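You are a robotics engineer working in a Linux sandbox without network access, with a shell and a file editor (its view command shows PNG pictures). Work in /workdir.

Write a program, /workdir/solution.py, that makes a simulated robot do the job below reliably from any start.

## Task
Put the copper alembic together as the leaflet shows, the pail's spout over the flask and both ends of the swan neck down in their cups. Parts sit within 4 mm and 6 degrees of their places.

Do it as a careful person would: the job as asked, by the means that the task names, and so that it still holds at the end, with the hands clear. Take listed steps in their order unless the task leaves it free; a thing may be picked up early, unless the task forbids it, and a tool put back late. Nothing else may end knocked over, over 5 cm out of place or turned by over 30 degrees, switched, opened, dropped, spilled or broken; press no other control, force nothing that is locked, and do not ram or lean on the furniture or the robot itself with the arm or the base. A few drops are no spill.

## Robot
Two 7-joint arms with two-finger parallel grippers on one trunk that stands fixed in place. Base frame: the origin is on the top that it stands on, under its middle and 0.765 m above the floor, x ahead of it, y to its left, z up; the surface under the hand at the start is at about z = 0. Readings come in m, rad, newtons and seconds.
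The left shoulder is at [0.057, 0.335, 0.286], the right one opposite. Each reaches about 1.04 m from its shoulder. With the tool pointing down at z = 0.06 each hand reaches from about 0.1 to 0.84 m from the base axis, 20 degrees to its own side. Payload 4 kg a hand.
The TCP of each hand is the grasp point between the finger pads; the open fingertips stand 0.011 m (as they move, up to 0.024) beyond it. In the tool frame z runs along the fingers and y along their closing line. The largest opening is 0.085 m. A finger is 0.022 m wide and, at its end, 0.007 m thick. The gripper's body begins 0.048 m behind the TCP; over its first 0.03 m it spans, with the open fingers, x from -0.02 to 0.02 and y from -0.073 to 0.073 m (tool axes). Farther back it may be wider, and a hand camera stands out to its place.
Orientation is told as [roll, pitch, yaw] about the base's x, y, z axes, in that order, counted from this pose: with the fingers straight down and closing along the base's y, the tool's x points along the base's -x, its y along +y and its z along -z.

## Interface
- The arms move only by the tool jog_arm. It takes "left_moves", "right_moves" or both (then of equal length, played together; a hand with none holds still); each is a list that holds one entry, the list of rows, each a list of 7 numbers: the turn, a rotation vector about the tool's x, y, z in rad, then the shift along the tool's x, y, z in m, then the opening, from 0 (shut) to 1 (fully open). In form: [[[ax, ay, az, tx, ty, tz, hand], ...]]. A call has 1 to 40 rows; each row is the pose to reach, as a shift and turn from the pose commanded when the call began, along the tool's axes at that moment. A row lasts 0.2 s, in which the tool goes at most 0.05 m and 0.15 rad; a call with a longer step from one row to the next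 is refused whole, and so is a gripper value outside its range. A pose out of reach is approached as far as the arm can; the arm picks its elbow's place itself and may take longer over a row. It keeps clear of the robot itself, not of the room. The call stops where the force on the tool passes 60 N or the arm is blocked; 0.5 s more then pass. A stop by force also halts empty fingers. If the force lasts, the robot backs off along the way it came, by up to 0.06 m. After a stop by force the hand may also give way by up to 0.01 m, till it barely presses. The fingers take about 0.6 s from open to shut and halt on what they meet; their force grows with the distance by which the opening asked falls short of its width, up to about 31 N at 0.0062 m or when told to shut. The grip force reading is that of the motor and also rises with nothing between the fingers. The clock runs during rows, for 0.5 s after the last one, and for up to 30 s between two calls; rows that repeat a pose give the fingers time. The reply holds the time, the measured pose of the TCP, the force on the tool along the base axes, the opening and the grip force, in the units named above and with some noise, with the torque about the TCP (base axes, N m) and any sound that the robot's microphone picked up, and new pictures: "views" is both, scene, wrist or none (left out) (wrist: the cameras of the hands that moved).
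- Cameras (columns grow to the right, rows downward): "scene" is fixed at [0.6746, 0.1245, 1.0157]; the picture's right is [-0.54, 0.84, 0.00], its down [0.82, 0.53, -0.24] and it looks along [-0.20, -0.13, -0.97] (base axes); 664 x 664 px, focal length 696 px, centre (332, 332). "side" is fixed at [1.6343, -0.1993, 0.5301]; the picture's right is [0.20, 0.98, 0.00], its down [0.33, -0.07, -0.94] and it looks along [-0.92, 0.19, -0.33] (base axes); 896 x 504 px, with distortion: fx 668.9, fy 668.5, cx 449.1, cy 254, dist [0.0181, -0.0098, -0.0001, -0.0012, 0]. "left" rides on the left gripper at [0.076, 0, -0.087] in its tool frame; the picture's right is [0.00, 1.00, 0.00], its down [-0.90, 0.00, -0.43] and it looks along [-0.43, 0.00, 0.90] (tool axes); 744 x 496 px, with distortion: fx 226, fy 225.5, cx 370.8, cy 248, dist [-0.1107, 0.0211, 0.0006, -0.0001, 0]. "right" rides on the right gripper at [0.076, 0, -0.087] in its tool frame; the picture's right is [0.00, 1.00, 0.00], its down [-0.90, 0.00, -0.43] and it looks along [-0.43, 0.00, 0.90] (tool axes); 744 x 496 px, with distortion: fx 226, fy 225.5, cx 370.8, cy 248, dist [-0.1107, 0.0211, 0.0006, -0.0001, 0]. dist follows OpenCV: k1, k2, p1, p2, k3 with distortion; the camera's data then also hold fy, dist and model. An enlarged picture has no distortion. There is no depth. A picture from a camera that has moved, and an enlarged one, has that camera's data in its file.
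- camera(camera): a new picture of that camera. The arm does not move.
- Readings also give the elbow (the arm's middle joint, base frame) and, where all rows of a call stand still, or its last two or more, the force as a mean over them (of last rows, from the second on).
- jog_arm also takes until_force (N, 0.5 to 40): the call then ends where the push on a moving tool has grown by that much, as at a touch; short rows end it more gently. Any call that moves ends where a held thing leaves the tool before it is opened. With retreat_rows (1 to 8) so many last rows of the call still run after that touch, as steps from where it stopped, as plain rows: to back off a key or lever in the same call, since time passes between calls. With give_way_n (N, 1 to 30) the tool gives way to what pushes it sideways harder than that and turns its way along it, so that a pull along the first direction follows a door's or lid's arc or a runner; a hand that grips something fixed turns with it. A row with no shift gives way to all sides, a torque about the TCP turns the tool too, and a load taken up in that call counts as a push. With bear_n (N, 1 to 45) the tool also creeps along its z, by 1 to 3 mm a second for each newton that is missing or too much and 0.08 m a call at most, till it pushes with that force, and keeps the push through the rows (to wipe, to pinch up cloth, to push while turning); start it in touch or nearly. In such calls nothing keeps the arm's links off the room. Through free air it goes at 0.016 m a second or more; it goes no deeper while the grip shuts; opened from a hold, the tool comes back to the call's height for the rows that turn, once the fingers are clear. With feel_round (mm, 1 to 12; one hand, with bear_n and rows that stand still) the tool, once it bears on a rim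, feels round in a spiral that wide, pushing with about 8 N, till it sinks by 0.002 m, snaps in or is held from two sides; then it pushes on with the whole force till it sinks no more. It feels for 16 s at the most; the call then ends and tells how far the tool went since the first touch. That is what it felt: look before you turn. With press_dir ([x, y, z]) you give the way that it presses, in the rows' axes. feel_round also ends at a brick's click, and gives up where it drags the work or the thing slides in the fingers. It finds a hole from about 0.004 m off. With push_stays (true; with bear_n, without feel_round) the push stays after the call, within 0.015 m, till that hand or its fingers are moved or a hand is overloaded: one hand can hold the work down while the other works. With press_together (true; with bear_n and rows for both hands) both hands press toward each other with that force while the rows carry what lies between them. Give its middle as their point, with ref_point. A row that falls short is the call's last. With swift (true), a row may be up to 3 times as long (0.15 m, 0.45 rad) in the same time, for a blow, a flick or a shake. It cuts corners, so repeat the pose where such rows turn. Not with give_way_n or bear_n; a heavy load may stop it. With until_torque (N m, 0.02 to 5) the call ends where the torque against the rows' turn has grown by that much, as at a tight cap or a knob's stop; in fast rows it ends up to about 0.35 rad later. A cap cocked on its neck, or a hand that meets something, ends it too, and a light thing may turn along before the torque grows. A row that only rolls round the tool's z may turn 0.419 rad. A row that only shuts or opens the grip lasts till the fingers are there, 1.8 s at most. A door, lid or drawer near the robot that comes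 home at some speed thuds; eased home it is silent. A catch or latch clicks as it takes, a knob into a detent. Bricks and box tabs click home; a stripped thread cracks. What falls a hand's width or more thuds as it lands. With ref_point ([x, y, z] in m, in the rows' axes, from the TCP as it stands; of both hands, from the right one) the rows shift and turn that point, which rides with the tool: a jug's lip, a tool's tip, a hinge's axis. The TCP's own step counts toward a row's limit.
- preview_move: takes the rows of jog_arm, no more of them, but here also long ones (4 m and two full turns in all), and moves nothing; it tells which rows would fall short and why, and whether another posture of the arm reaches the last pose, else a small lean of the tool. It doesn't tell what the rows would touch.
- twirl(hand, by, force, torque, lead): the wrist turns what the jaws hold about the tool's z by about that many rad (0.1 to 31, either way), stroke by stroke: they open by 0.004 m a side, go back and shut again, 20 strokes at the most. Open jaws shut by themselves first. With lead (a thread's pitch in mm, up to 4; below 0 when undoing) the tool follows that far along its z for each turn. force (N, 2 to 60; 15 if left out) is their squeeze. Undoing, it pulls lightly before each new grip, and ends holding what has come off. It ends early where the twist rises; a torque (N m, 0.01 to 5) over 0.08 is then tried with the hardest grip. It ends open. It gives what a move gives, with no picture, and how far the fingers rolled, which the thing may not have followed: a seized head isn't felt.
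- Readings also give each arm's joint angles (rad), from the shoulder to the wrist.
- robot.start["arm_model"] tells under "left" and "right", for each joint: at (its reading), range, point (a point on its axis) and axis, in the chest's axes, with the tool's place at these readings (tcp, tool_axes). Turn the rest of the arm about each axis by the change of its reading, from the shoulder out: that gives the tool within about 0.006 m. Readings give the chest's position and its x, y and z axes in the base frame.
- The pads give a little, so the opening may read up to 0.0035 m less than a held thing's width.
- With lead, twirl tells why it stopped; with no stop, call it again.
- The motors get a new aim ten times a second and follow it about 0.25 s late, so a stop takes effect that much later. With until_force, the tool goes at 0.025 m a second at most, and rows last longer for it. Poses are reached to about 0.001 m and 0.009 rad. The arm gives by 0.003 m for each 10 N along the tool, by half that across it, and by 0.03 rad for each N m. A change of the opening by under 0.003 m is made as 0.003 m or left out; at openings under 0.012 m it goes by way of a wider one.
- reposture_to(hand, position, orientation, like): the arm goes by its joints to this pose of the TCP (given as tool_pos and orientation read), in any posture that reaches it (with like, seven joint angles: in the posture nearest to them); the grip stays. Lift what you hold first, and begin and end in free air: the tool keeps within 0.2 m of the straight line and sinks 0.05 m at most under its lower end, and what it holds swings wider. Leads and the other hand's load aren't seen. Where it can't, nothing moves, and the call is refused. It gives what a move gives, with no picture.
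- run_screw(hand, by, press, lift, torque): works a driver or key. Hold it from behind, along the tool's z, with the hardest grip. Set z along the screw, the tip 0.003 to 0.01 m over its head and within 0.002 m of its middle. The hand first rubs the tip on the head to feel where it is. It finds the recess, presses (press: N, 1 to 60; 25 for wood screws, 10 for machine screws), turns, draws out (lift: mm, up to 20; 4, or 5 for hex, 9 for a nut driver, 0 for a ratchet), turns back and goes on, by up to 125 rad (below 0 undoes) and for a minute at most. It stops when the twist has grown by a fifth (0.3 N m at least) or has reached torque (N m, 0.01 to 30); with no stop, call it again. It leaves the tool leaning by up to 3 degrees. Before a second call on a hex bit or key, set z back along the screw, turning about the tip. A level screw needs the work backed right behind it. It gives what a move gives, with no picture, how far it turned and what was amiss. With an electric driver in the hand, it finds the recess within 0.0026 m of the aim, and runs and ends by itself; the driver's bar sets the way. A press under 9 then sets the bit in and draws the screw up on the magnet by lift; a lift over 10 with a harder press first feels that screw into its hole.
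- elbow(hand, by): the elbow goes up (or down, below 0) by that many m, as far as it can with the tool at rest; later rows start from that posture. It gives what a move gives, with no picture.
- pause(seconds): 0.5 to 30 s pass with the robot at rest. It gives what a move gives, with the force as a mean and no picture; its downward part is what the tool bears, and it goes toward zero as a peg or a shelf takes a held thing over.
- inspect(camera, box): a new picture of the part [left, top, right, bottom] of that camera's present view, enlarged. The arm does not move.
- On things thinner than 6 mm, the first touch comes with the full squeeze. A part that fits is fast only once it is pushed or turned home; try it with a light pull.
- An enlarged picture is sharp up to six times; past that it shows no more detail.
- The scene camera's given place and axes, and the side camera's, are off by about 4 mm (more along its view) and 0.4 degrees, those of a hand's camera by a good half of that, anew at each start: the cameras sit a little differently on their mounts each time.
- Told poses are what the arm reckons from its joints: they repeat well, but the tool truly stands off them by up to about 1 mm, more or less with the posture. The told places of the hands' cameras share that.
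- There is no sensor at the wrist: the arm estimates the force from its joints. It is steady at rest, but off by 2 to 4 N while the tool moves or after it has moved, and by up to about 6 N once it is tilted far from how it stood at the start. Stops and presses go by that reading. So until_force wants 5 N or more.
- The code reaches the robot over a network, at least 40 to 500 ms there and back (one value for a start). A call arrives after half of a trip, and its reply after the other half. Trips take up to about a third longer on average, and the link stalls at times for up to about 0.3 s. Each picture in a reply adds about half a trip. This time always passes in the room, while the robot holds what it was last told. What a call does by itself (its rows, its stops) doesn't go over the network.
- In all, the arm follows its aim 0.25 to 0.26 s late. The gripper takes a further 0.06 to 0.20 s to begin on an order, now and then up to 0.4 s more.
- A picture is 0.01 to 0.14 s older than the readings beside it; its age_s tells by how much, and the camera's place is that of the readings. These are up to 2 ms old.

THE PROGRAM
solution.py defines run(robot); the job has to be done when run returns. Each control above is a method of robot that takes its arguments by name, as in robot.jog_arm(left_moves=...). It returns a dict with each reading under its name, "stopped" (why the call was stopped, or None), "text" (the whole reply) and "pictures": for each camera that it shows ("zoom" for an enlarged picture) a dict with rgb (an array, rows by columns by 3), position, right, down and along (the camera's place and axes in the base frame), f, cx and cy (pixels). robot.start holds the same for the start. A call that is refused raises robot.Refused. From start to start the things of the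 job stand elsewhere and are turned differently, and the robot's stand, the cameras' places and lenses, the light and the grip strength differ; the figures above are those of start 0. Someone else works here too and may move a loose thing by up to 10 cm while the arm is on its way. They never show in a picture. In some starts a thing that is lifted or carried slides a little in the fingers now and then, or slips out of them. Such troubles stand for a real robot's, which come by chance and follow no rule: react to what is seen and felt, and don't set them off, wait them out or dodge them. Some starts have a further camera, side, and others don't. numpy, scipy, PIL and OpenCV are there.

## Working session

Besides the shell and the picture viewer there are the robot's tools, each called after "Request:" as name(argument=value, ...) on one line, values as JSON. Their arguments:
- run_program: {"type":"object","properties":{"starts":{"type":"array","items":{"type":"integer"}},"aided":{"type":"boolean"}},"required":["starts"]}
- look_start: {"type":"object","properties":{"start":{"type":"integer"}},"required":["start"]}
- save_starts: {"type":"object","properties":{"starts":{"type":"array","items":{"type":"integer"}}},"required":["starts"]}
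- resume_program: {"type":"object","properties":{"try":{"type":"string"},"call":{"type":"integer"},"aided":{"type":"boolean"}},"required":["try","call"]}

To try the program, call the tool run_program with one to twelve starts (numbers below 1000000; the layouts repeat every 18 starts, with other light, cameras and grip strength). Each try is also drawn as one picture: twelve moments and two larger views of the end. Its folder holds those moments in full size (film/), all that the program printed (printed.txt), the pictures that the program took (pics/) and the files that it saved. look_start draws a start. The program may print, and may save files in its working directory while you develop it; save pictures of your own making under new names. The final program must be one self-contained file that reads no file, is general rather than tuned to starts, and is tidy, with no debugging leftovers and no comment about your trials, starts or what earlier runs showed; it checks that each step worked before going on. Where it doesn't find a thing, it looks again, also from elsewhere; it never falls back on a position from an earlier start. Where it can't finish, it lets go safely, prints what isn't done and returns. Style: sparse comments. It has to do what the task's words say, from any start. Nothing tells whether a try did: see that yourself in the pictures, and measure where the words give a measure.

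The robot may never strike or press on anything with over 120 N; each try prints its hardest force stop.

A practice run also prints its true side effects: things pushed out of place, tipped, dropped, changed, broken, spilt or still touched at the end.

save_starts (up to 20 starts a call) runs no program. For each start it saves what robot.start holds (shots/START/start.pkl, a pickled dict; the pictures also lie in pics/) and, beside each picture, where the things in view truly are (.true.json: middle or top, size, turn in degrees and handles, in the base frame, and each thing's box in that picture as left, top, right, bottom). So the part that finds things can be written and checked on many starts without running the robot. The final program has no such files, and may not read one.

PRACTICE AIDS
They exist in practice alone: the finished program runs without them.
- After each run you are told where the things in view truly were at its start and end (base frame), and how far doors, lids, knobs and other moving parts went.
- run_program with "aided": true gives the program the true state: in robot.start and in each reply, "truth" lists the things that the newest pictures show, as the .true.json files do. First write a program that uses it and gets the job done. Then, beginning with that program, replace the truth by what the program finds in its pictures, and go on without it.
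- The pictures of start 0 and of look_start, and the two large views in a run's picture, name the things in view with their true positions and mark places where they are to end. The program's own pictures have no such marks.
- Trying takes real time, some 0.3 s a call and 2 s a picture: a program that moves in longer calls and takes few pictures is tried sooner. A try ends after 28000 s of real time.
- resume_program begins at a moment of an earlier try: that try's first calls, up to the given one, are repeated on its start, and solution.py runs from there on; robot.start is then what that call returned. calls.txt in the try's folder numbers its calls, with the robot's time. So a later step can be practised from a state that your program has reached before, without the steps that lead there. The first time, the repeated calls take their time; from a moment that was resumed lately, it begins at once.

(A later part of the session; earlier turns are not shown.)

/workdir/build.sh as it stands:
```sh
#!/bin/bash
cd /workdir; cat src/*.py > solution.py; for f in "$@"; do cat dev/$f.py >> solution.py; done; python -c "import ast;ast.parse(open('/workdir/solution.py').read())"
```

```bash
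cd /workdir; cat src/80_job.py; cat dev/tail.py dev/drop.py dev/lib.py
```

```text
# ---------------------------------------------------------------- the job

LEVEL = np.array([3 * MM, 3 * MM, 0, 0, 0, 0])
TURNING = LEVEL + [0, 0, 0, 0, 0, 0.05]
SWEEP = np.array([(0.34, 0.31, 0), (0.44, 0.16, 0), (0.56, 0.06, 0), (0.68, -0.02, 0), (0.77, -0.14, 0)])
SLANTS = (0, 0), (0.9, 0.12), (-0.9, 0.12)
AREA = (0.1, -0.45), (1.02, 0.6)
MERITS = 1.0, 0.85, 0.75   # what a find needs after one, two and three sweeps
PRESENT = 0.65             # the evidence that it takes to believe a close look
TRIES = 5


def around(name, pose, margin):
    points = pose.out(skin(name, 8 * MM))
    return (points[:, None] + margin * np.vstack([np.eye(3)[:2], -np.eye(3)[:2]])).reshape(-1, 3)


class Job:
    def __init__(self, robot):
        self.robot = robot
        self.arms = [Arm(robot, side) for side in ("left", "right")]
        self.table = Table()
        self.carried = self.home = None

    # ---- moving

    def travel(self, arm, goal, load=np.zeros((0, 3))):
        """Goes there over all that is known, once the other arm is out of the way."""
        room = self.table.room()
        for other in self.arms:
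            if other is not arm and max(apart(other.aim, other.rest)) > 0.03:
                other.follow(room.way(other, other.rest, hand_points(other.width)), 0.03)
        body = np.vstack([hand_points(max(arm.width, arm.opening)), load])
        arm.follow(room.way(arm, goal, body), 0.022 if len(load) else 0.03)

    def look(self, spot, height, swing=0.0, back=0.0):
        """Brings a hand's camera about that high over the spot and that far short of it; gives the arm."""
        room, body = self.table.room(), hand_points(OPEN)
        options = [(abs(short - back) + 0.04 * abs(veer) + higher + 0.03 * (apart(arm.aim, arm.rest)[0] < 0.03)
                    - 0.15 * arm.sign * spot[1], arm, short, swing + veer, height + higher)
                   for arm in self.arms for short in np.arange(0, 0.5, 0.04) for veer in (0, 0.5, -0.5, 1, -1)
                   for higher in (0, 0.04, 0.08, 0.14)]
        for _, arm, short, veer, high in sorted(options, key=lambda option: option[0]):
            heading = np.arctan2(*(spot - arm.shoulder)[1::-1]) + veer
            R = attitude(heading, 0.18 + np.arctan2(short, high))
            tool = Pose(spot - short * bearing(heading) + high * UP - R @ arm.lens.p, R)
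            if room.passes(arm, tool, body, 0.05) and room.lift(tool.out(body), 0.028) == 0:
                try:
                    self.travel(arm, tool)
                    return arm
                except NoWay:
                    pass
        raise Trouble("no hand can get a view")

    # ---- finding

    def survey(self, variant):
        """Finds all that is not on the stand; for what it misses it looks again from elsewhere."""
        table, wides, zooms = self.table, [], []
        wanted = [name for name in PARTS if name not in table.placed]
        if len(wanted) == len(PARTS):
            wanted += FURNITURE
            left, right = self.arms
            for arm, tool in ((right, Pose((0.34, -0.25, 0.42), attitude(0, 0.55))),
                              (left, Pose((0.42, 0.04, 0.42), attitude(-1.0, 0.85)))):
                self.travel(arm, tool)
                wides.append(arm.overview())
            table.flowers = find_flowers(wides)
        for sweep, bar in enumerate(MERITS):
            if not wanted:
                break
            for spot in SWEEP[::(-1) ** sweep]:
                arm = self.look(spot, 0.42, *SLANTS[(variant + sweep) % len(SLANTS)])
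                if set(wanted) & set(FURNITURE):
                    wides.append(arm.overview())
                zooms.append(arm.view(spot + 0.23 * np.array([bearing(angle) for angle in HEADINGS])))
            for name in wanted:
                table.things.pop(name, None)
            table.search([name for name in wanted if name in FURNITURE], Relief(wides, *AREA, 5 * MM), bar)
            if len(table.trays()) == 2 or bar == MERITS[-1]:
                table.search([name for name in wanted if name in PARTS], Relief(zooms, *AREA, 2 * MM), bar)
            wanted = [name for name in wanted if name not in table.things]
        if "neck" in table.things:
            table.things.setdefault("rack", table.things["neck"])
        if "stand" in wanted:
            raise Trouble("the stand is not to be seen")
        if wides:
            self.look_down("stand", 0.2)

    def look_down(self, name, height=0.16):
        """Looks straight down on a thing, to tell how it is turned."""
        table, pose = self.table, self.table.things[name]
        arm = self.look(pose.p + height_of(name) * UP, height)
        view = arm.view(around(name, pose, 0.04), table.screens(name))
        pieces = [piece for piece in body_of(name) if piece is not HELIX]
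        fit = refine([view], pieces, slide(view, pieces, pose, 10 * MM), LEVEL if name in PARTS else TURNING)
        if name in PARTS:
            part = PARTS[name]
            pose = swivel([view], part.mark, SHAPES[name], fit.pose, np.radians(np.arange(0, 360 / part.ways, 2)))
            fit = refine([view], pieces + part.mark, pose, TURNING)
        self.believe(name, fit, 12 * MM)

    def examine(self, name):
        """Takes the closer look that a part needs before its grip is chosen; tells whether it took one."""
        if PARTS[name].mark and name != "neck":
            self.look_down(name)
            return True

    def believe(self, name, fit, leeway):
        if fit.evidence < PRESENT or np.linalg.norm(fit.pose.p - self.table.things[name].p) > leeway:
            raise Trouble(f"the {name} is not where it was")
        self.table.things[name] = fit.pose

    def locate(self, name, arm, reach):
        """Measures a part that stands before the hand."""
        pose, pieces = self.table.things[name], SHAPES[name]
        if name == "neck" and name not in self.table.placed and pose.lean < FALLEN:
            pieces = pieces + SHAPES["rack"]
        view = arm.view(around(name, pose, reach), self.table.screens(name, "rack"))
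        freedom = TURNING if PARTS[name].mark or pose.lean > FALLEN else LEVEL
        fit = refine([view], pieces, slide(view, pieces, pose, reach), freedom, pivot=middle_of(name))
        self.believe(name, fit, 7 * MM)

    def side_view(self, pose):
        """A picture of the neck from the camera that is most square to it, trued up on the parts around it."""
        things, marks = self.table.things, ("helmet", "pail", "coil")
        arm = max(self.arms, key=lambda arm: abs(unit(pose.into((arm.pose @ arm.lens).p))[1]))
        view = arm.view(np.vstack([around(name, things[name], 0.01) for name in marks] + [around("neck", pose, 0.01)]))
        hands, shifts = [(fingers(arm.width), arm.pose) for arm in self.arms], []
        for name in marks:
            view.screens = hands + self.table.screens(name, "neck") + [(SHAPES["neck"], pose)]
            axes = view.axes(things[name].p)
            start = slide(view, body_of(name), things[name], 7 * MM, axes.T[:2])
            shifts.append(things[name].p - refine([view], body_of(name), start, LEVEL, axes=axes).pose.p)
        view.camera, view.screens = view.camera.moved(np.median(shifts, 0)), hands + self.table.screens("neck")
        return view

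    def sight(self, name, pose, arm):
        return self.side_view(pose) if name == "neck" else arm.view(around(name, pose, 0.01), self.table.screens(name))

    def in_hand(self, plan, view=None):
        """Checks that the part is still in the fingers and measures how it sits there now."""
        self.check_grip(plan)
        name, tool = plan.name, plan.arm.pose
        pivot, pose = plan.pinch, tool @ plan.held
        view = view or self.sight(name, pose, plan.arm)

        def fit_from(pose):
            return refine([view], SHAPES[name], pose, [2 * MM, 0.3 * MM, 1.5 * MM, 0.005, 0.03, 0.005],
                          pivot=pivot, axes=tool.R)

        swung = (pose @ Pose(pivot, turn(angle * tool.R[:, 1] @ pose.R)) @ Pose(-pivot)
                 for angle in np.radians(range(-12, 13, 3)))
        fit, slid = fit_from(pose), max((fit_from(slide(view, SHAPES[name], start, 10 * MM, tool.R.T[[0, 2]]))
                                         for start in swung), key=lambda fit: fit.evidence)
        if slid.evidence > fit.evidence + 0.1:
            fit = slid
        if fit.evidence < 0.5:
            raise Trouble(f"the {name} has shifted in the hand")
        plan.held = tool.inv() @ fit.pose
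        return fit

    def check_grip(self, plan):
        if abs(plan.arm.width - PARTS[plan.name].width * MM) > 5 * MM:
            raise Trouble(f"the {plan.name} is not in the hand")

    def sits(self, name, arm):
        """Whether a part is on its seat; None if it does not show there at all."""
        table, pieces, pose = self.table, SHAPES[name], self.table.things[name]
        view = self.sight(name, pose, arm)
        fit = refine([view], pieces, slide(view, pieces, pose, 8 * MM, view.axes(pose.p).T[:2]), [3 * MM] * 3 + [0.03] * 3)
        # The empty rings of the burner and the flask look much like these.
        if fit.evidence < (0.95 if name in ("burner", "flask") and name not in table.seated else PRESENT):
            return None
        seat = Pose(table.seat(name).p).spun(fit.pose.yaw)
        miss = fit.pose.out(skin(name, 8 * MM)) - seat.out(skin(name, 8 * MM))
        right = bool(np.linalg.norm(miss[:, :2], axis=1).max() < 4.5 * MM and miss[:, 2].max() < 3.5 * MM)
        table.things[name] = seat if right else fit.pose
        return right

    def audit(self):
        """Looks from several sides at what lies topmost on the stand, and strikes off what is not on its seat."""
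        table = self.table
        table.things.update(table.unsure)
        table.placed.update(table.unsure)
        table.unsure.clear()
        for name in reversed(PARTS):
            if name in table.placed and not table.covered(name):
                verdicts = []
                for swing, _ in SLANTS:
                    if True not in verdicts:
                        arm = self.look(table.things[name].p + height_of(name) * UP, 0.16, swing, 0.08)
                        verdicts.append(self.sits(name, arm))
                table.seated.discard(name)
                if True in verdicts and (name != "pail" or self.spout_over_flask()):
                    table.seated.add(name)
                elif set(verdicts) == {None}:
                    table.placed.remove(name)
                    table.unsure[name] = table.things.pop(name)

    def spout_over_flask(self):
        self.look_down("pail")
        things = self.table.things
        return abs(wrap(things["pail"].yaw - np.arctan2(*(things["flask"].p - things["pail"].p)[1::-1]))) < 0.07

    # ---- handling

    def take(self, plan):
        name, arm, things = plan.name, plan.arm, self.table.things
        arm.opening = OPEN
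        self.travel(arm, plan.tool(things[name]) @ plan.away)
        self.locate(name, arm, 15 * MM)
        arm.opening = min((PARTS[name].width + 12) * MM, OPEN)
        arm.go(plan.tool(things[name]) @ plan.away)
        if not arm.go(plan.tool(things[name]), step=0.012, until_force=9):
            raise Trouble(f"the hand met something by the {name}")
        self.locate(name, arm, 6 * MM)
        if abs(arm.pose.into(plan.tool(things[name]).p)[1]) > 1.2 * MM:
            arm.go(plan.tool(things[name]))
        arm.grip(0)
        self.check_grip(plan)
        self.carried, self.home, pinch = plan, things.pop(name), plan.pinch
        self.table.placed.discard(name)
        plan.held = arm.pose.inv() @ self.home
        plan.held.p[1] -= plan.held.out(pinch)[1]

    def sockets(self, name):
        bases = {PARTS[name].base: PARTS[name].socket}
        return {**bases, "helmet": SHAPES["helmet"]} if name == "neck" else bases

    def lookout(self, plan):
        """A pose beside the seat from which the camera sees the socket past the part."""
        name, arm, table = plan.name, plan.arm, self.table
        room, body = table.room(), np.vstack([hand_points(arm.width), plan.load])
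        over = plan.tool(table.seat(name) @ plan.stance, (PARTS[name].depth + 24) * MM)

        def merit(tool):
            view = View(arm.whole, tool @ arm.lens, [(fingers(arm.width), tool), (SHAPES[name], tool @ plan.held)])
            sights = []
            for base, pieces in self.sockets(name).items():
                points, _, seen = outline(view, pieces, table.things[base], 5 * MM)
                sights.append(seen and seen * unit(view.camera.p - table.things[base].out(points.mean(0)))[2])
            return min(sights) - np.linalg.norm(tool.p - over.p) - 0.3 * np.linalg.norm(tool.p - arm.aim.p)

        tools = [over.moved(aside * bearing(angle) + higher * UP) for angle in HEADINGS[::2]
                 for aside, higher in ((0.035, 0.0), (0.06, 0.0), (0.09, 0.0), (0.06, 0.04), (0.09, 0.04))]
        return max((tool for tool in tools if room.lift(tool.out(body), 0.014) == 0 and room.passes(arm, tool, body, 0.02)),
                   key=merit, default=over)

    def measure_sockets(self, plan):
        name, arm, things = plan.name, plan.arm, self.table.things
        self.travel(arm, self.lookout(plan), plan.load)
        sockets = self.sockets(name)
        points = [things[base].out(piece.skin(8 * MM)) for base in sockets for piece in sockets[base]]
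        view = arm.view(np.vstack(points + [around(name, arm.pose @ plan.held, 8 * MM)]))
        self.in_hand(plan, None if name == "neck" else view)
        view.screens.append((SHAPES[name], arm.pose @ plan.held))
        for base, pieces in sockets.items():
            self.believe(base, refine([view], pieces, slide(view, pieces, things[base], 7 * MM), LEVEL), 8 * MM)

    def lower(self, plan, place, depth):
        """Lets the part down into a place that deep; tells whether it got to the bottom."""
        arm = plan.arm
        self.travel(arm, plan.tool(place, depth + 24 * MM), plan.load)
        arm.go(plan.tool(place, depth + 8 * MM))
        self.in_hand(plan)
        arm.go(plan.tool(place, depth + 3 * MM))
        for stir in (1.3 * MM, 0):
            arm.go(plan.tool(place, -1.5 * MM), step=0.005, until_force=10)
            self.check_grip(plan)
            if arm.pose.p[2] > plan.tool(place, 2.2 * MM).p[2]:
                self.in_hand(plan)
            short = arm.pose.p[2] - plan.tool(place).p[2]
            if short < 2.2 * MM:
                return True
            if stir:
                arm.jog([plan.tool(place.moved(stir * bearing(angle)), short - 2 * MM) for angle in HEADINGS[::2]])
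        return False

    def release(self, plan, place):
        self.table.things[plan.name], self.carried = place, None
        plan.arm.withdraw(plan.arm.aim.R @ plan.away.p)

    def put(self, plan):
        name, table = plan.name, self.table
        for _ in range(2):
            self.measure_sockets(plan)
            place = table.seat(name) @ plan.stance
< truncated lines 291-309 >
...f mount(self, name):
        """Takes a part to its seat, after standing it up or making room for it if need be."""
        table = self.table
        if name not in table.things:
            raise Trouble(f"the {name} is not to be seen")
        for _ in range(4):
            self.examine(name)
            plan = table.advance(self.arms, name) or table.detour(self.arms, name)
            if plan.name != name and self.examine(plan.name):
                plan = table.detour(self.arms, name)
            self.take(plan)
            if not plan.spot:
                return self.put(plan)
            self.set_down(plan)
        raise Trouble(f"the {name} cannot be brought to its seat")

    def free_hands(self):
        """Sets down what is still held where it came from, and draws the hands back."""
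        plan, table = self.carried, self.table
        if plan:
            plan.arm.grip(0)
        if plan and plan.arm.width > 4 * MM:
            hanging = np.vstack([plan.load, plan.load - 0.02 * plan.arm.pose.R[2]])
            self.travel(plan.arm, plan.tool(self.home, 0.05), hanging)
            plan.arm.go(plan.tool(self.home, -1.5 * MM), step=0.005, until_force=8)
            self.release(plan, self.home)
        elif plan:
            self.carried = None
            if not plan.spot:
                seat = table.seat(plan.name) @ plan.stance
                if np.linalg.norm((plan.tool(seat).p - plan.arm.pose.p)[:2]) < 0.02:
                    table.unsure[plan.name] = seat
        for arm in self.arms:
            if arm.opening < OPEN:
                arm.withdraw(0.06 * UP)

    def assemble(self):
        """Works through the parts; after any trouble it frees its hands and takes stock again."""
        table, setbacks = self.table, []
        for arm in self.arms:
            arm.unwind()
            arm.calibrate()
        while len(table.seated) < len(PARTS) and setbacks.count(len(table.seated)) < TRIES and len(setbacks) < 3 * TRIES:
            try:
                self.free_hands()
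                self.audit()
                self.survey(max(setbacks.count(len(table.seated)) - 1, 0))
                while len(table.seated) < len(PARTS):
                    self.mount(next(name for name in PARTS if name not in table.seated))
            except (Trouble, self.robot.Refused) as trouble:
                print(f"Setback: {trouble}.")
                setbacks.append(len(table.seated))

    def finish(self):
        try:
            self.free_hands()
            for arm in self.arms:
                self.travel(arm, arm.rest)
        except (Trouble, self.robot.Refused) as trouble:
            print(f"The arms stay where they are: {trouble}.")
        missing = [name for name in PARTS if name not in self.table.seated]
        print("Not in place: " + ", ".join(missing) + "." if missing else "The alembic is put together.")


def run(robot):
    job = Job(robot)
    job.assemble()
    job.finish()


# ================= development only
import pickle, time as _time, traceback
np.set_printoptions(precision=1,suppress=True,linewidth=250)
NAMES=dict(burner='spirit burner',brazier='iron brazier ring',boiler='copper boiler',sieve='brass sieve',column='lavender column',helmet='onion helmet',flask='blue glass flask',pail='cooling pail',coil='cooling coil',neck='swan neck',stand='alembic stand',leaflet='alembic leaflet')
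LOG=open('log.txt','w'); TRUTH={}; RECS=[]; TAG=['']; NOW=[0.0]; CALLS=[0]; LAST={}; JUST=[None]
def log(*a): print(f'[{CALLS[0]} {NOW[0]:.0f}s]',*a,file=LOG,flush=True)
def true_pose(n):
    if NAMES.get(n) not in TRUTH: return None
    t=TRUTH[NAMES[n]]; c=np.array(t['centre']); c[2]=t['foot_top_z'][0]; a=np.radians(t['yaw'])
    if n=='pail': c-=0.016*bearing(a)
    return Pose(c,turn(UP*a))
class Spy:
    def __init__(s,robot): s.robot=robot; s.start=robot.start; s.Refused=robot.Refused; s.note(robot.start,'start',{})
    def note(s,r,name,kw):
        NOW[0]=r.get('time',NOW[0])
        if 'left_tool_pos' in r: LAST.update({k:v for k,v in r.items() if k not in('pictures','truth','arm_model')})
        for t in r.get('truth') or []:
            if t['name'] not in NAMES.values() and not t['name'].startswith('flower'): continue
            o=TRUTH.get(t['name'])
            if o and (np.abs(np.subtract(o['centre'],t['centre'])).max()>0.0025 or abs(o['tilt']-t['tilt'])>1) and not (JOB[0] and JOB[0].carried and NAMES[JOB[0].carried.name]==t['name']) and not (t['name']==JUST[0] and not JUST.__setitem__(0,None)): log('   MOVED',t['name'],o['centre'],o['yaw'],'->',t['centre'],t['yaw'],t['tilt'])
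            TRUTH[t['name']]=t
        if r.get('stopped') or 'reach' in r['text'] or 'sound' in r['text'] or 'thud' in r['text']: log('   !!',name,r.get('stopped'),[l[:160] for l in r['text'].split('\n') if not l.startswith(('time','left_','right_','chest','stopped','left joints','right joints'))],'at',r.get('left_tool_pos') if 'left_moves' in kw else r.get('right_tool_pos'),'rows',len((kw.get('left_moves') or kw.get('right_moves') or [[]])[0]))
        if name!='start':
            for c,p in (r.get('pictures') or {}).items():
                q=dict(p); q['rgb']=None; q['kind']=c
                RECS.append(dict(cam=kw.get('camera'),tag=TAG[0],call=CALLS[0],pic=q,r=dict(LAST),truth=dict(TRUTH),state=STATE()))
    def __getattr__(s,name):
        def call(**kw):
            CALLS[0]+=1
            t=_time.time()
            try: r=getattr(s.robot,name)(**kw); SPENT[name]=SPENT.get(name,0)+_time.time()-t
            except s.Refused as e: log('   REFUSED',name,str(e)[:200]); raise
            s.note(r,name,kw); return r
        return call
JOB=[None]; SPENT={}
def STATE():
    j=JOB[0]
    return j and dict(things={n:(p.p,p.R) for n,p in j.table.things.items()},lens={a.side:(a.lens.p,a.lens.R) for a in j.arms},flowers=j.table.flowers,held=j.carried and (j.carried.name,j.carried.held.p.copy(),j.carried.held.R.copy()))
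def hook(cls,name,after,tag=None):
    f=getattr(cls,name,None)
    if f is None: return
    def g(self,*a,**k):
        if tag: old=TAG[0]; TAG[0]=tag(self,*a)
        t=_time.process_time(); before=after(self,None,a,None) if getattr(after,'pre',0) else None
        try: r=f(self,*a,**k)
        except Trouble as e:
            if not getattr(e,'told',0): e.told=1; log('TROUBLE in',name,':',e)
            raise
        finally:
            if tag: TAG[0]=old
        after(self,r,a,before if getattr(after,'pre',0) else _time.process_time()-t); return r
    setattr(cls,name,g)
def vs(n,pose):
    t=true_pose(n)
    return '' if t is None else f'vs truth {(pose.p-t.p)*1e3} yaw {np.degrees(wrap(pose.yaw-t.yaw)):.0f}'
def fs(f): return f'e{f.evidence:.2f} s{f.seen:.2f}'
def d_plan(j,p,a,t):
    if JOB[0].table is not j: return
    if p is None: return log('PLAN',a[1],'none cpu %.1f'%t)
    tool=p.tool(j.things[p.name]); put=p.tool((p.spot or j.seat(p.name))@p.stance); tl=lambda x:np.degrees(np.arcsin(x.R[2,0]))
    log('PLAN' if not p.spot else 'SHIFT',p.name,p.arm.side,np.round(tool.p*1e3),'head %.0f->%.0f tilt %.0f->%.0f cost cpu %.1f'%(np.degrees(tool.yaw),np.degrees(put.yaw),tl(tool),tl(put),t),*([np.round(p.spot.p*1e3),'lean %.0f'%np.degrees(p.stance.lean)] if p.spot else []))
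def d_hand(j,f,a,b):
    if b is None: return a[0].held
    g=a[0].pinch; h=a[0].held; d=(h.out(g)-b.out(g))*1e3; r=np.degrees(turn_of(h.R@b.R.T))
    log('  hand',f and fs(f),'shift',d,'turn',r,'w %.1f'%(a[0].arm.width*1e3),'SLID' if max(np.abs(d).max()/1.5,np.abs(r).max())>1 else '')
d_hand.pre=1
def d_bel(j,f,a,b):
    if b is None: log('  see',TAG[0],':',a[0],fs(a[1]),'shift',(a[1].pose.p-j.table.things[a[0]].p)*1e3,vs(a[0],a[1].pose)); return 1
d_bel.pre=1
FITS=[]
_refine=refine
def refine(*a,**k):
    f=_refine(*a,**k); FITS[:]=[f,a[0]]; return f
def d_seat(j,r,a,t):
    f=FITS[0]; log('  sits',a[0],r,fs(f),'off',(f.pose.p-j.table.seat(a[0]).p)*1e3,'lean %.1f'%np.degrees(f.pose.lean),vs(a[0],f.pose),TRUTH.get(NAMES[a[0]],{}).get('foot_top_z'))
def d_str(arm,r,a,b):
    if b is None: return arm.joints.copy()
    if np.abs(b-arm.joints).max()>0.05: log('  straighten',arm.side,np.round(b,2).tolist(),'->',np.round(arm.joints,2).tolist())
d_str.pre=1
LEADS=[]
_leads=Table.leads
def leads(self,*a):
    r=_leads(self,*a); LEADS.extend(r); return r
Table.leads=leads
def d_search(tb,r,a,t):
    out=[]
    for n in a[0]:
        L=sorted([l for l in LEADS if l.name==n and 'merit' in l.__dict__],key=lambda l:-l.merit)
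        mine=[l for l in L if tb.things.get(n) is l.pose]; tp=true_pose(n)
        l=(mine or L or [None])[0]
        if l is None: out.append(n+' NOLEAD'); continue
        e=0 if tp is None else np.linalg.norm(l.pose.p-tp.p)*1e3
        out.append(f'{n[:4]} {l.merit*100:.0f}'+('' if mine else ' MISS')+(f' E{e:.0f}' if e>3 else ''))
    LEADS.clear()
    if out: log('SEARCH',a[2],'|'.join(out),'cpu %.0f'%t)
nop=lambda *a:None
hook(Table,'advance',d_plan); hook(Table,'search',d_search); hook(Table,'detour',lambda j,r,a,t:(log('DETOUR'),d_plan(j,r,a,t)))
hook(Job,'believe',d_bel); hook(Job,'in_hand',d_hand); hook(Job,'sits',d_seat,lambda j,n,*a:'sits '+n)
hook(Job,'take',nop,lambda j,p:'take '+p.name); hook(Job,'put',nop,lambda j,p:'put '+p.name)
hook(Job,'look_down',nop,lambda j,n,*a:'examine '+n); hook(Job,'survey',nop,lambda j,*a:'survey'); hook(Job,'audit',nop,lambda j:'audit')
hook(Job,'free_hands',nop,lambda j:'free'); hook(Job,'mount',nop); hook(Job,'look',lambda j,r,a,t:t>1 and log('  look cpu %.1f'%t))
def d_rel(j,r,a,b):
    if b is None: JUST[0]=NAMES[a[0].name]; return 1
d_rel.pre=1
hook(Job,'release',d_rel)
hook(Arm,'calibrate',lambda arm,f,a,t:log('calib',arm.side,fs(f),f.pose.p*1e3,turn_of(f.pose.R)*1e3),lambda arm:'calib')
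hook(Arm,'straighten',d_str)
_go=Arm.go
def go(arm,*goals,**k):
    r=_go(arm,*goals,**k)
    if 'until_force' in k: log('  guarded',r,'err',(arm.pose.p-goals[-1].p)*1e3,'F',arm.force)
    return r
Arm.go=go
_run=run
def run(robot):
    init=Job.__init__
    def new(self,r): init(self,r); JOB[0]=self
    Job.__init__=new; t=_time.time()
    try: _run(Spy(robot))
    except Exception: log(traceback.format_exc()[-900:]); print('EXC',traceback.format_exc()[-300:])
    log('END real %.0f'%(_time.time()-t),JOB[0].table.seated,{k:round(v) for k,v in SPENT.items()},'cpu %.0f'%_time.process_time())
    pickle.dump(RECS,open('recs.pkl','wb'))

# ---- experiment: drop parts on the way, see how they land
def state_of(n):
    t=TRUTH[NAMES[n]]; return f"{t['centre']} yaw {t['yaw']} tilt {t['tilt']} z {t['foot_top_z']}"
def assemble(self):
    rng=np.random.default_rng(int(self.robot.start['right_tool_pos'][0]*1e6)); table=self.table
    for arm in self.arms: arm.unwind(); arm.calibrate()
    self.survey(0)
    for name in PARTS:
        for rep in range(4):
          try:
            if TRUTH[NAMES[name]]['tilt']>3: break
            t=true_pose(name)
            if name!='neck' or rep: table.things[name]=t
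            keep=dict(table.things)
            for m in list(PARTS)[:list(PARTS).index(name)]: table.things[m]=table.seat(m)
            plan=table.advance(self.arms,name)
            if plan is None: table.things=keep; log('no plan',name); break
            seat=table.seat(name); virtual=dict(table.things); table.things=keep
            self.take(plan); virtual.pop(name); real=table.things; table.things=virtual
            goal=self.lookout(plan); table.things=real
            arm=plan.arm; legs=table.room().way(arm,goal,np.vstack([hand_points(arm.width),plan.load]))
            rows=[row for leg in legs if max(apart(leg[0],leg[-1]))>0.3*MM for row in arm.paced(leg,0.022)]
            k=min(int(rng.integers(8,24)),len(rows)-3); first=rows[:k+3]
            data=[[float(x) for x in (*turn_of(s.R),*s.p,0 if i<k else min(1,(arm.width+0.012)/OPEN))] for i,s in enumerate(arm.aim.inv()@p for p in first)]
            arm.read(self.robot.jog_arm(**{arm.side+'_moves':[data]},views='none')); arm.aim=arm.pose; arm.opening=OPEN; self.carried=None
            at=(rows[k]@plan.held).p; arm.go(arm.aim.moved(0.08*UP)); self.robot.pause(seconds=2)
            self.robot.camera(camera='scene'); self.robot.camera(camera=arm.side); 
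            log('DROP',name,'row',k,'of',len(rows),'foot at',np.round(at*1e3),'->',state_of(name))
            for m in PARTS:
                if m not in table.things or TRUTH[NAMES[m]]['tilt']<3: 
                    if m!='neck' or name=='neck': table.things[m]=true_pose(m)
          except (Trouble,self.robot.Refused) as e:
            log('trouble',e); self.free_hands(); table.things.setdefault(name,true_pose(name)); break
    TAG[0]='after'
    for sweep in range(2):
        for spot in SWEEP[::(-1)**sweep]:
            arm=self.look(spot,0.42,*SLANTS[sweep]); arm.view(spot+0.23*np.array([bearing(a) for a in HEADINGS]))
    for n in PARTS: log('FINAL',n,state_of(n))
Job.assemble=assemble
import sys,glob,pickle,json; sys.path.insert(0,'/workdir/dev')
exec(''.join(open(f).read() for f in sorted(glob.glob('/workdir/src/*.py'))))
from sheet import sheet
np.set_printoptions(precision=2,suppress=True,linewidth=200)
NAMES=dict(burner='spirit burner',brazier='iron brazier ring',boiler='copper boiler',sieve='brass sieve',column='lavender column',helmet='onion helmet',flask='blue glass flask',pail='cooling pail',coil='cooling coil',neck='swan neck',stand='alembic stand',leaflet='alembic leaflet')
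def true_pose(T,n):
    t=T[NAMES[n]]; c=np.array(t['centre']); c[2]=t['foot_top_z'][0]; a=np.radians(t['yaw'])
    if n=='pail': c-=0.016*bearing(a)
    return Pose(c,turn(UP*a))
def tcp_of(r,h): return Pose(r[h+'_tool_pos'],Rotation.from_euler('xyz',r[h+'_orientation']).as_matrix()@np.diag([-1.,1,-1]))
def draw(view,pieces,pose,im=None,k=1,col=(0,255,0),sp=1.5):
    if im is None: im=cv2.resize(view.rgb,None,fx=k,fy=k,interpolation=cv2.INTER_CUBIC)
    P,N,_=outline(view,pieces,pose,sp*MM)
    for u in (view.project(pose.out(P))+0.5)*k-0.5: cv2.circle(im,tuple(np.round(u*8).astype(int)),6,col,-1,cv2.LINE_AA,3)
    return im
def crop(view,pieces,pose,im,k=1,m=15):
    P,N,_=outline(view,pieces,pose,2*MM); U=view.project(pose.out(P))*k
    if not len(U): return im
    c=(U.min(0)+U.max(0))/2; h=(U.max(0)-U.min(0)).max()/2+m
    return cv2.getRectSubPix(im,(int(2*h),int(2*h)),tuple(c.astype(float)))
def recs(run):
    R=pickle.load(open(f'/workdir/runs/{run}/recs.pkl','rb'))
    F=[f for f in sorted(glob.glob(f'/workdir/runs/{run}/pics/*.png'),key=lambda f:int(f.split('/')[-1].split('_')[0])) if not f.split('/')[-1].startswith('000')]
    assert len(F)==len(R),(len(F),len(R))
    for r,f in zip(R,F): r['file']=f
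    return R
def pic_of(r):
    p=dict(r['pic']); p['rgb']=cv2.imread(r['file'])[:,:,::-1].copy(); return p
def view_of(r,screens=()):
    p=pic_of(r)
    if r['cam'] in('left','right'):
        t=tcp_of(r['r'],r['cam']); return View(p,t@Pose(*r['state']['lens'][r['cam']]),[(fingers(r['r'][r['cam']+'_gripper_width']),t),*screens])
    return View(p,None,screens)
```

```bash
cd /workdir; sed -n 225,262p src/80_job.py; grep -h FINAL runs/017_start*/log.txt; ls runs | tail -12; cat dev/t6.py dev/t4.py
```

```text
        self.table.placed.discard(name)
        plan.held = arm.pose.inv() @ self.home
        plan.held.p[1] -= plan.held.out(pinch)[1]

    def sockets(self, name):
        bases = {PARTS[name].base: PARTS[name].socket}
        return {**bases, "helmet": SHAPES["helmet"]} if name == "neck" else bases

    def lookout(self, plan):
        """A pose beside the seat from which the camera sees the socket past the part."""
        name, arm, table = plan.name, plan.arm, self.table
        room, body = table.room(), np.vstack([hand_points(arm.width), plan.load])
        over = plan.tool(table.seat(name) @ plan.stance, (PARTS[name].depth + 24) * MM)

        def merit(tool):
            view = View(arm.whole, tool @ arm.lens, [(fingers(arm.width), tool), (SHAPES[name], tool @ plan.held)])
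            sights = []
            for base, pieces in self.sockets(name).items():
                points, _, seen = outline(view, pieces, table.things[base], 5 * MM)
                sights.append(seen and seen * unit(view.camera.p - table.things[base].out(points.mean(0)))[2])
            return min(sights) - np.linalg.norm(tool.p - over.p) - 0.3 * np.linalg.norm(tool.p - arm.aim.p)

        tools = [over.moved(aside * bearing(angle) + higher * UP) for angle in HEADINGS[::2]
                 for aside, higher in ((0.035, 0.0), (0.06, 0.0), (0.09, 0.0), (0.06, 0.04), (0.09, 0.04))]
        return max((tool for tool in tools if room.lift(tool.out(body), 0.014) == 0 and room.passes(arm, tool, body, 0.02)),
                   key=merit, default=over)

    def measure_sockets(self, plan):
        name, arm, things = plan.name, plan.arm, self.table.things
        self.travel(arm, self.lookout(plan), plan.load)
        sockets = self.sockets(name)
        points = [things[base].out(piece.skin(8 * MM)) for base in sockets for piece in sockets[base]]
        view = arm.view(np.vstack(points + [around(name, arm.pose @ plan.held, 8 * MM)]))
        self.in_hand(plan, None if name == "neck" else view)
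        view.screens.append((SHAPES[name], arm.pose @ plan.held))
        for base, pieces in sockets.items():
            self.believe(base, refine([view], pieces, slide(view, pieces, things[base], 7 * MM), LEVEL), 8 * MM)

[225 545s] FINAL burner [0.795, 0.007, 0.028] yaw 106.0 tilt 0 z [0.008, 0.047]
[225 545s] FINAL brazier [0.654, 0.068, 0.04] yaw 83.0 tilt 22 z [-0.003, 0.084]
[225 545s] FINAL boiler [0.569, -0.093, 0.051] yaw 156.0 tilt 19 z [-0.011, 0.113]
[225 545s] FINAL sieve [0.572, 0.068, 0.031] yaw -88.0 tilt 127 z [-0.001, 0.062]
[225 545s] FINAL column [0.742, -0.073, 0.037] yaw 83.0 tilt 90 z [-0.001, 0.074]
[225 545s] FINAL helmet [0.455, 0.003, 0.025] yaw 49.0 tilt 119 z [-0.023, 0.073]
[225 545s] FINAL flask [0.331, 0.126, 0.018] yaw -145.0 tilt 90 z [-0.007, 0.043]
[225 545s] FINAL pail [0.4, 0.339, 0.03] yaw -145.0 tilt 90 z [-0.016, 0.076]
[225 545s] FINAL coil [0.393, 0.037, 0.026] yaw -159.0 tilt 90 z [-0.008, 0.059]
[225 545s] FINAL neck [0.563, -0.07, 0.014] yaw 49.0 tilt 97 z [-0.006, 0.034]
[280 602s] FINAL burner [0.461, -0.105, 0.042] yaw -117.0 tilt 3 z [0.021, 0.063]
[280 602s] FINAL brazier [0.578, 0.011, 0.031] yaw -105.0 tilt 2 z [-0.001, 0.062]
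[280 602s] FINAL boiler [0.442, -0.175, 0.052] yaw 163.0 tilt 22 z [-0.013, 0.118]
[280 602s] FINAL sieve [0.596, -0.038, 0.015] yaw 133.0 tilt 0 z [0.0, 0.029]
[280 602s] FINAL column [0.559, -0.136, 0.04] yaw 141.0 tilt 91 z [0.0, 0.081]
[280 602s] FINAL helmet [0.48, 0.095, 0.026] yaw -99.0 tilt 108 z [-0.019, 0.071]
[280 602s] FINAL flask [0.296, 0.022, 0.023] yaw 73.0 tilt 77 z [-0.005, 0.051]
[280 602s] FINAL pail [0.433, 0.05, 0.06] yaw 82.0 tilt 91 z [0.006, 0.114]
[280 602s] FINAL coil [0.32, 0.174, 0.034] yaw -133.0 tilt 90 z [0.004, 0.064]
[280 602s] FINAL neck [0.408, 0.026, 0.084] yaw 135.0 tilt 4 z [0.017, 0.15]
[233 584s] FINAL burner [0.784, -0.072, 0.023] yaw 37.0 tilt 132 z [-0.009, 0.055]
[233 584s] FINAL brazier [0.528, -0.003, 0.05] yaw -73.0 tilt 5 z [0.017, 0.083]
[233 584s] FINAL boiler [0.488, -0.164, 0.051] yaw 125.0 tilt 19 z [-0.008, 0.11]
[233 584s] FINAL sieve [0.519, -0.099, 0.03] yaw -82.0 tilt 127 z [-0.004, 0.065]
[233 584s] FINAL column [0.383, -0.085, 0.028] yaw 171.0 tilt 90 z [-0.005, 0.061]
[233 584s] FINAL helmet [0.424, -0.04, 0.038] yaw 179.0 tilt 143 z [-0.009, 0.084]
[233 584s] FINAL flask [0.337, 0.254, 0.026] yaw -125.0 tilt 90 z [0.001, 0.051]
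[233 584s] FINAL pail [0.426, 0.235, 0.053] yaw -32.0 tilt 90 z [0.007, 0.1]
[233 584s] FINAL coil [0.356, 0.125, 0.064] yaw 78.0 tilt 9 z [0.006, 0.121]
[233 584s] FINAL neck [0.325, 0.11, 0.031] yaw 120.0 tilt 34 z [-0.057, 0.119]
015_start13
015_start36
015_start9
016_start13
016_start36
016_start37
016_start38
016_start39
016_start40
017_start13
017_start38
017_start39
from t4 import *
import collections
def lying(n,lean,yaw):
    R=turn(np.radians(lean)*np.array([1,0,0]) if n=='neck' else np.radians(lean)*np.array([0,1,0]))
    return stances(n,R,[yaw])[0]
def ways(j,tb,p):
    arm=p.arm; pose=tb.things[p.name]; arm.aim=arm.rest
    try:
        tb.room().way(arm,p.tool(pose)@p.away,hand_points(OPEN)); arm.aim=p.tool(pose)
        place=(p.spot or tb.seat(p.name))@p.stance
        tb.room(p.name).way(arm,p.tool(place,0.024+(0 if p.spot else 0.01)),np.vstack([hand_points(PARTS[p.name].width*MM),p.load]))
        arm.aim=p.tool(place)@p.away; tb.room(p.name).way(arm,arm.rest,hand_points(OPEN))
        return ''
    except NoWay: return '!way'
if __name__=='__main__':
  C=collections.defaultdict(collections.Counter)
  for i in range(int(sys.argv[1]),int(sys.argv[2])):
    k,j,tb=layout(i); t=time.time(); out=[]; rng=np.random.default_rng(i)
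    for n in PARTS:
        home=tb.things[n]; room=tb.room(n)
        for _ in range(200):
            p=home.p+rng.uniform(0,1)*(tb.seat(n).p-home.p)+rng.normal(0,0.035,3); p[2]=tb.floor(p)
            lean=rng.choice(PARTS[n].lies); pose=lying(n,lean,rng.uniform(0,6.28)).moved(p)
            if room.lift(pose.out(skin(n,4*MM)),0.002)<0.004 and p[2]<0.01: break
        tb.things[n]=pose; s=''
        for step in range(3):
            q=tb.advance(j.arms,n)
            if q: s+=f'{q.arm.side[0]}{tilt(q.tool(tb.things[n])):.0f}>{tilt(q.tool((q.spot or tb.seat(n))@q.stance)):.0f}'+('~' if q.stance.lean>0.01 else '')+ways(j,tb,q); kind='direct' if step==0 else 'detour'; break
            try: q=tb.detour(j.arms,n); s+=f'D({q.name[:3]}{ways(j,tb,q)})'; tb.things[q.name]=q.spot@q.stance
            except Trouble: s+='NONE'; kind='none'; break
        C[n][kind+('!' if '!' in s else '')]+=1
        out.append(f'{n[:3]}{lean} {s}')
        tb.things[n]=tb.seat(n); tb.seated.add(n); tb.placed.add(n)
    print(k,'|'.join(out),'%.0f'%(time.time()-t),flush=True)
  print({n:dict(c) for n,c in C.items()})
from lib import *
import time
def load(k):
    class Rb: start=pickle.load(open(f'/workdir/shots/{k}/start.pkl','rb'))
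    return Job(Rb)
from f1 import RUNS
def layout(i):
    run=RUNS[i]; T=pickle.load(open(f'/workdir/runs/{run}/recs.pkl','rb'))[-1]['truth']; k=int(run[-2:])%18; j=load(0); tb=j.table
    tb.things.update({n:Pose(*p) for n,p in pickle.load(open(f'/workdir/dev/furn{k}.pkl','rb')).items()})
    tb.things.update({n:true_pose(T,n) for n in PARTS}); tb.things['rack']=tb.things['neck']; tb.flowers=np.array(T['flower bunch']['centre'][:2])
    return k,j,tb
def tilt(p): return np.degrees(np.arcsin(p.R[2,0]))
if __name__=='__main__':
  for i in range(int(sys.argv[1]),int(sys.argv[2])):
    k,j,tb=layout(i); t=time.time(); out=[]
    for n in PARTS:
        p=tb.advance(j.arms,n)
        if p is None:
            try:
                q=tb.detour(j.arms,n); out.append(f'DETOUR {q.name} {np.round(q.spot.p*1e3)}'); tb.things[q.name]=q.spot@q.stance; p=tb.advance(j.arms,n)
            except Trouble as e: out.append(n+' NONE')
        if p: out.append(f"{n[:3]} {p.arm.side[0]}{tilt(p.tool(tb.things[n])):.0f}")
        tb.things[n]=tb.seat(n); tb.seated.add(n); tb.placed.add(n)
    print(k,'|'.join(out),'%.0f'%(time.time()-t),flush=True)
```

View /workdir/start0/pics/000_scene.png

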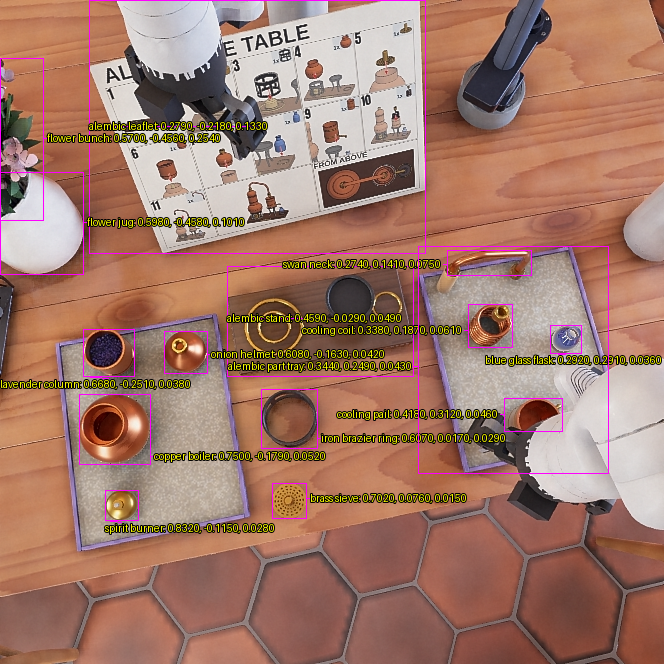

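```bash
cd /workdir; sed -n 286,312p src/80_job.py; ./build.sh tail; cat dev/show.sh
```

```text
    def put(self, plan):
        name, table = plan.name, self.table
        for _ in range(2):
            self.measure_sockets(plan)
            place = table.seat(name) @ plan.stance
            if self.lower(plan, place, PARTS[name].depth * MM):
                table.placed.add(name)
                self.release(plan, place)
                if not self.sits(name, plan.arm) or (name == "pail" and not self.spout_over_flask()):
                    raise Trouble(f"the {name} does not sit right")
                table.seated.add(name)
                return
            plan.arm.go(plan.tool(place, (PARTS[name].depth + 24) * MM))
        raise Trouble(f"the {name} does not go in")

    def set_down(self, plan):
        place = plan.spot @ plan.stance
        if not self.lower(plan, place, 0):
            raise Trouble(f"something is in the way of the {plan.name}")
        self.release(plan, place)
        if place.lean < FALLEN:
            self.table.things[plan.name] = Pose([*place.p[:2], plan.spot.p[2]], leaning(place.R, 0))

    def mount(self, name):
        """Takes a part to its seat, after standing it up or making room for it if need be."""
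        table = self.table
        if name not in table.things:
#!/bin/bash
# brief log: troubles, slides, searches and weak evidence
for r in "$@"; do echo "== $r"; cut -c1-215 /workdir/runs/$r/log.txt | awk '
/straighten|calib|PLAN .* cost/ {next}
/SEARCH/ { if ($0 ~ /MISS| E[0-9]|NOLEAD/) print; next }
/guarded True/ {next}
/the force on the tool changed/ {next}
/  see |  hand |  sits / { if ($0 ~ / e0\.[0-7]| e-|SLID|None|False/) print; next }
{print}'; done
```

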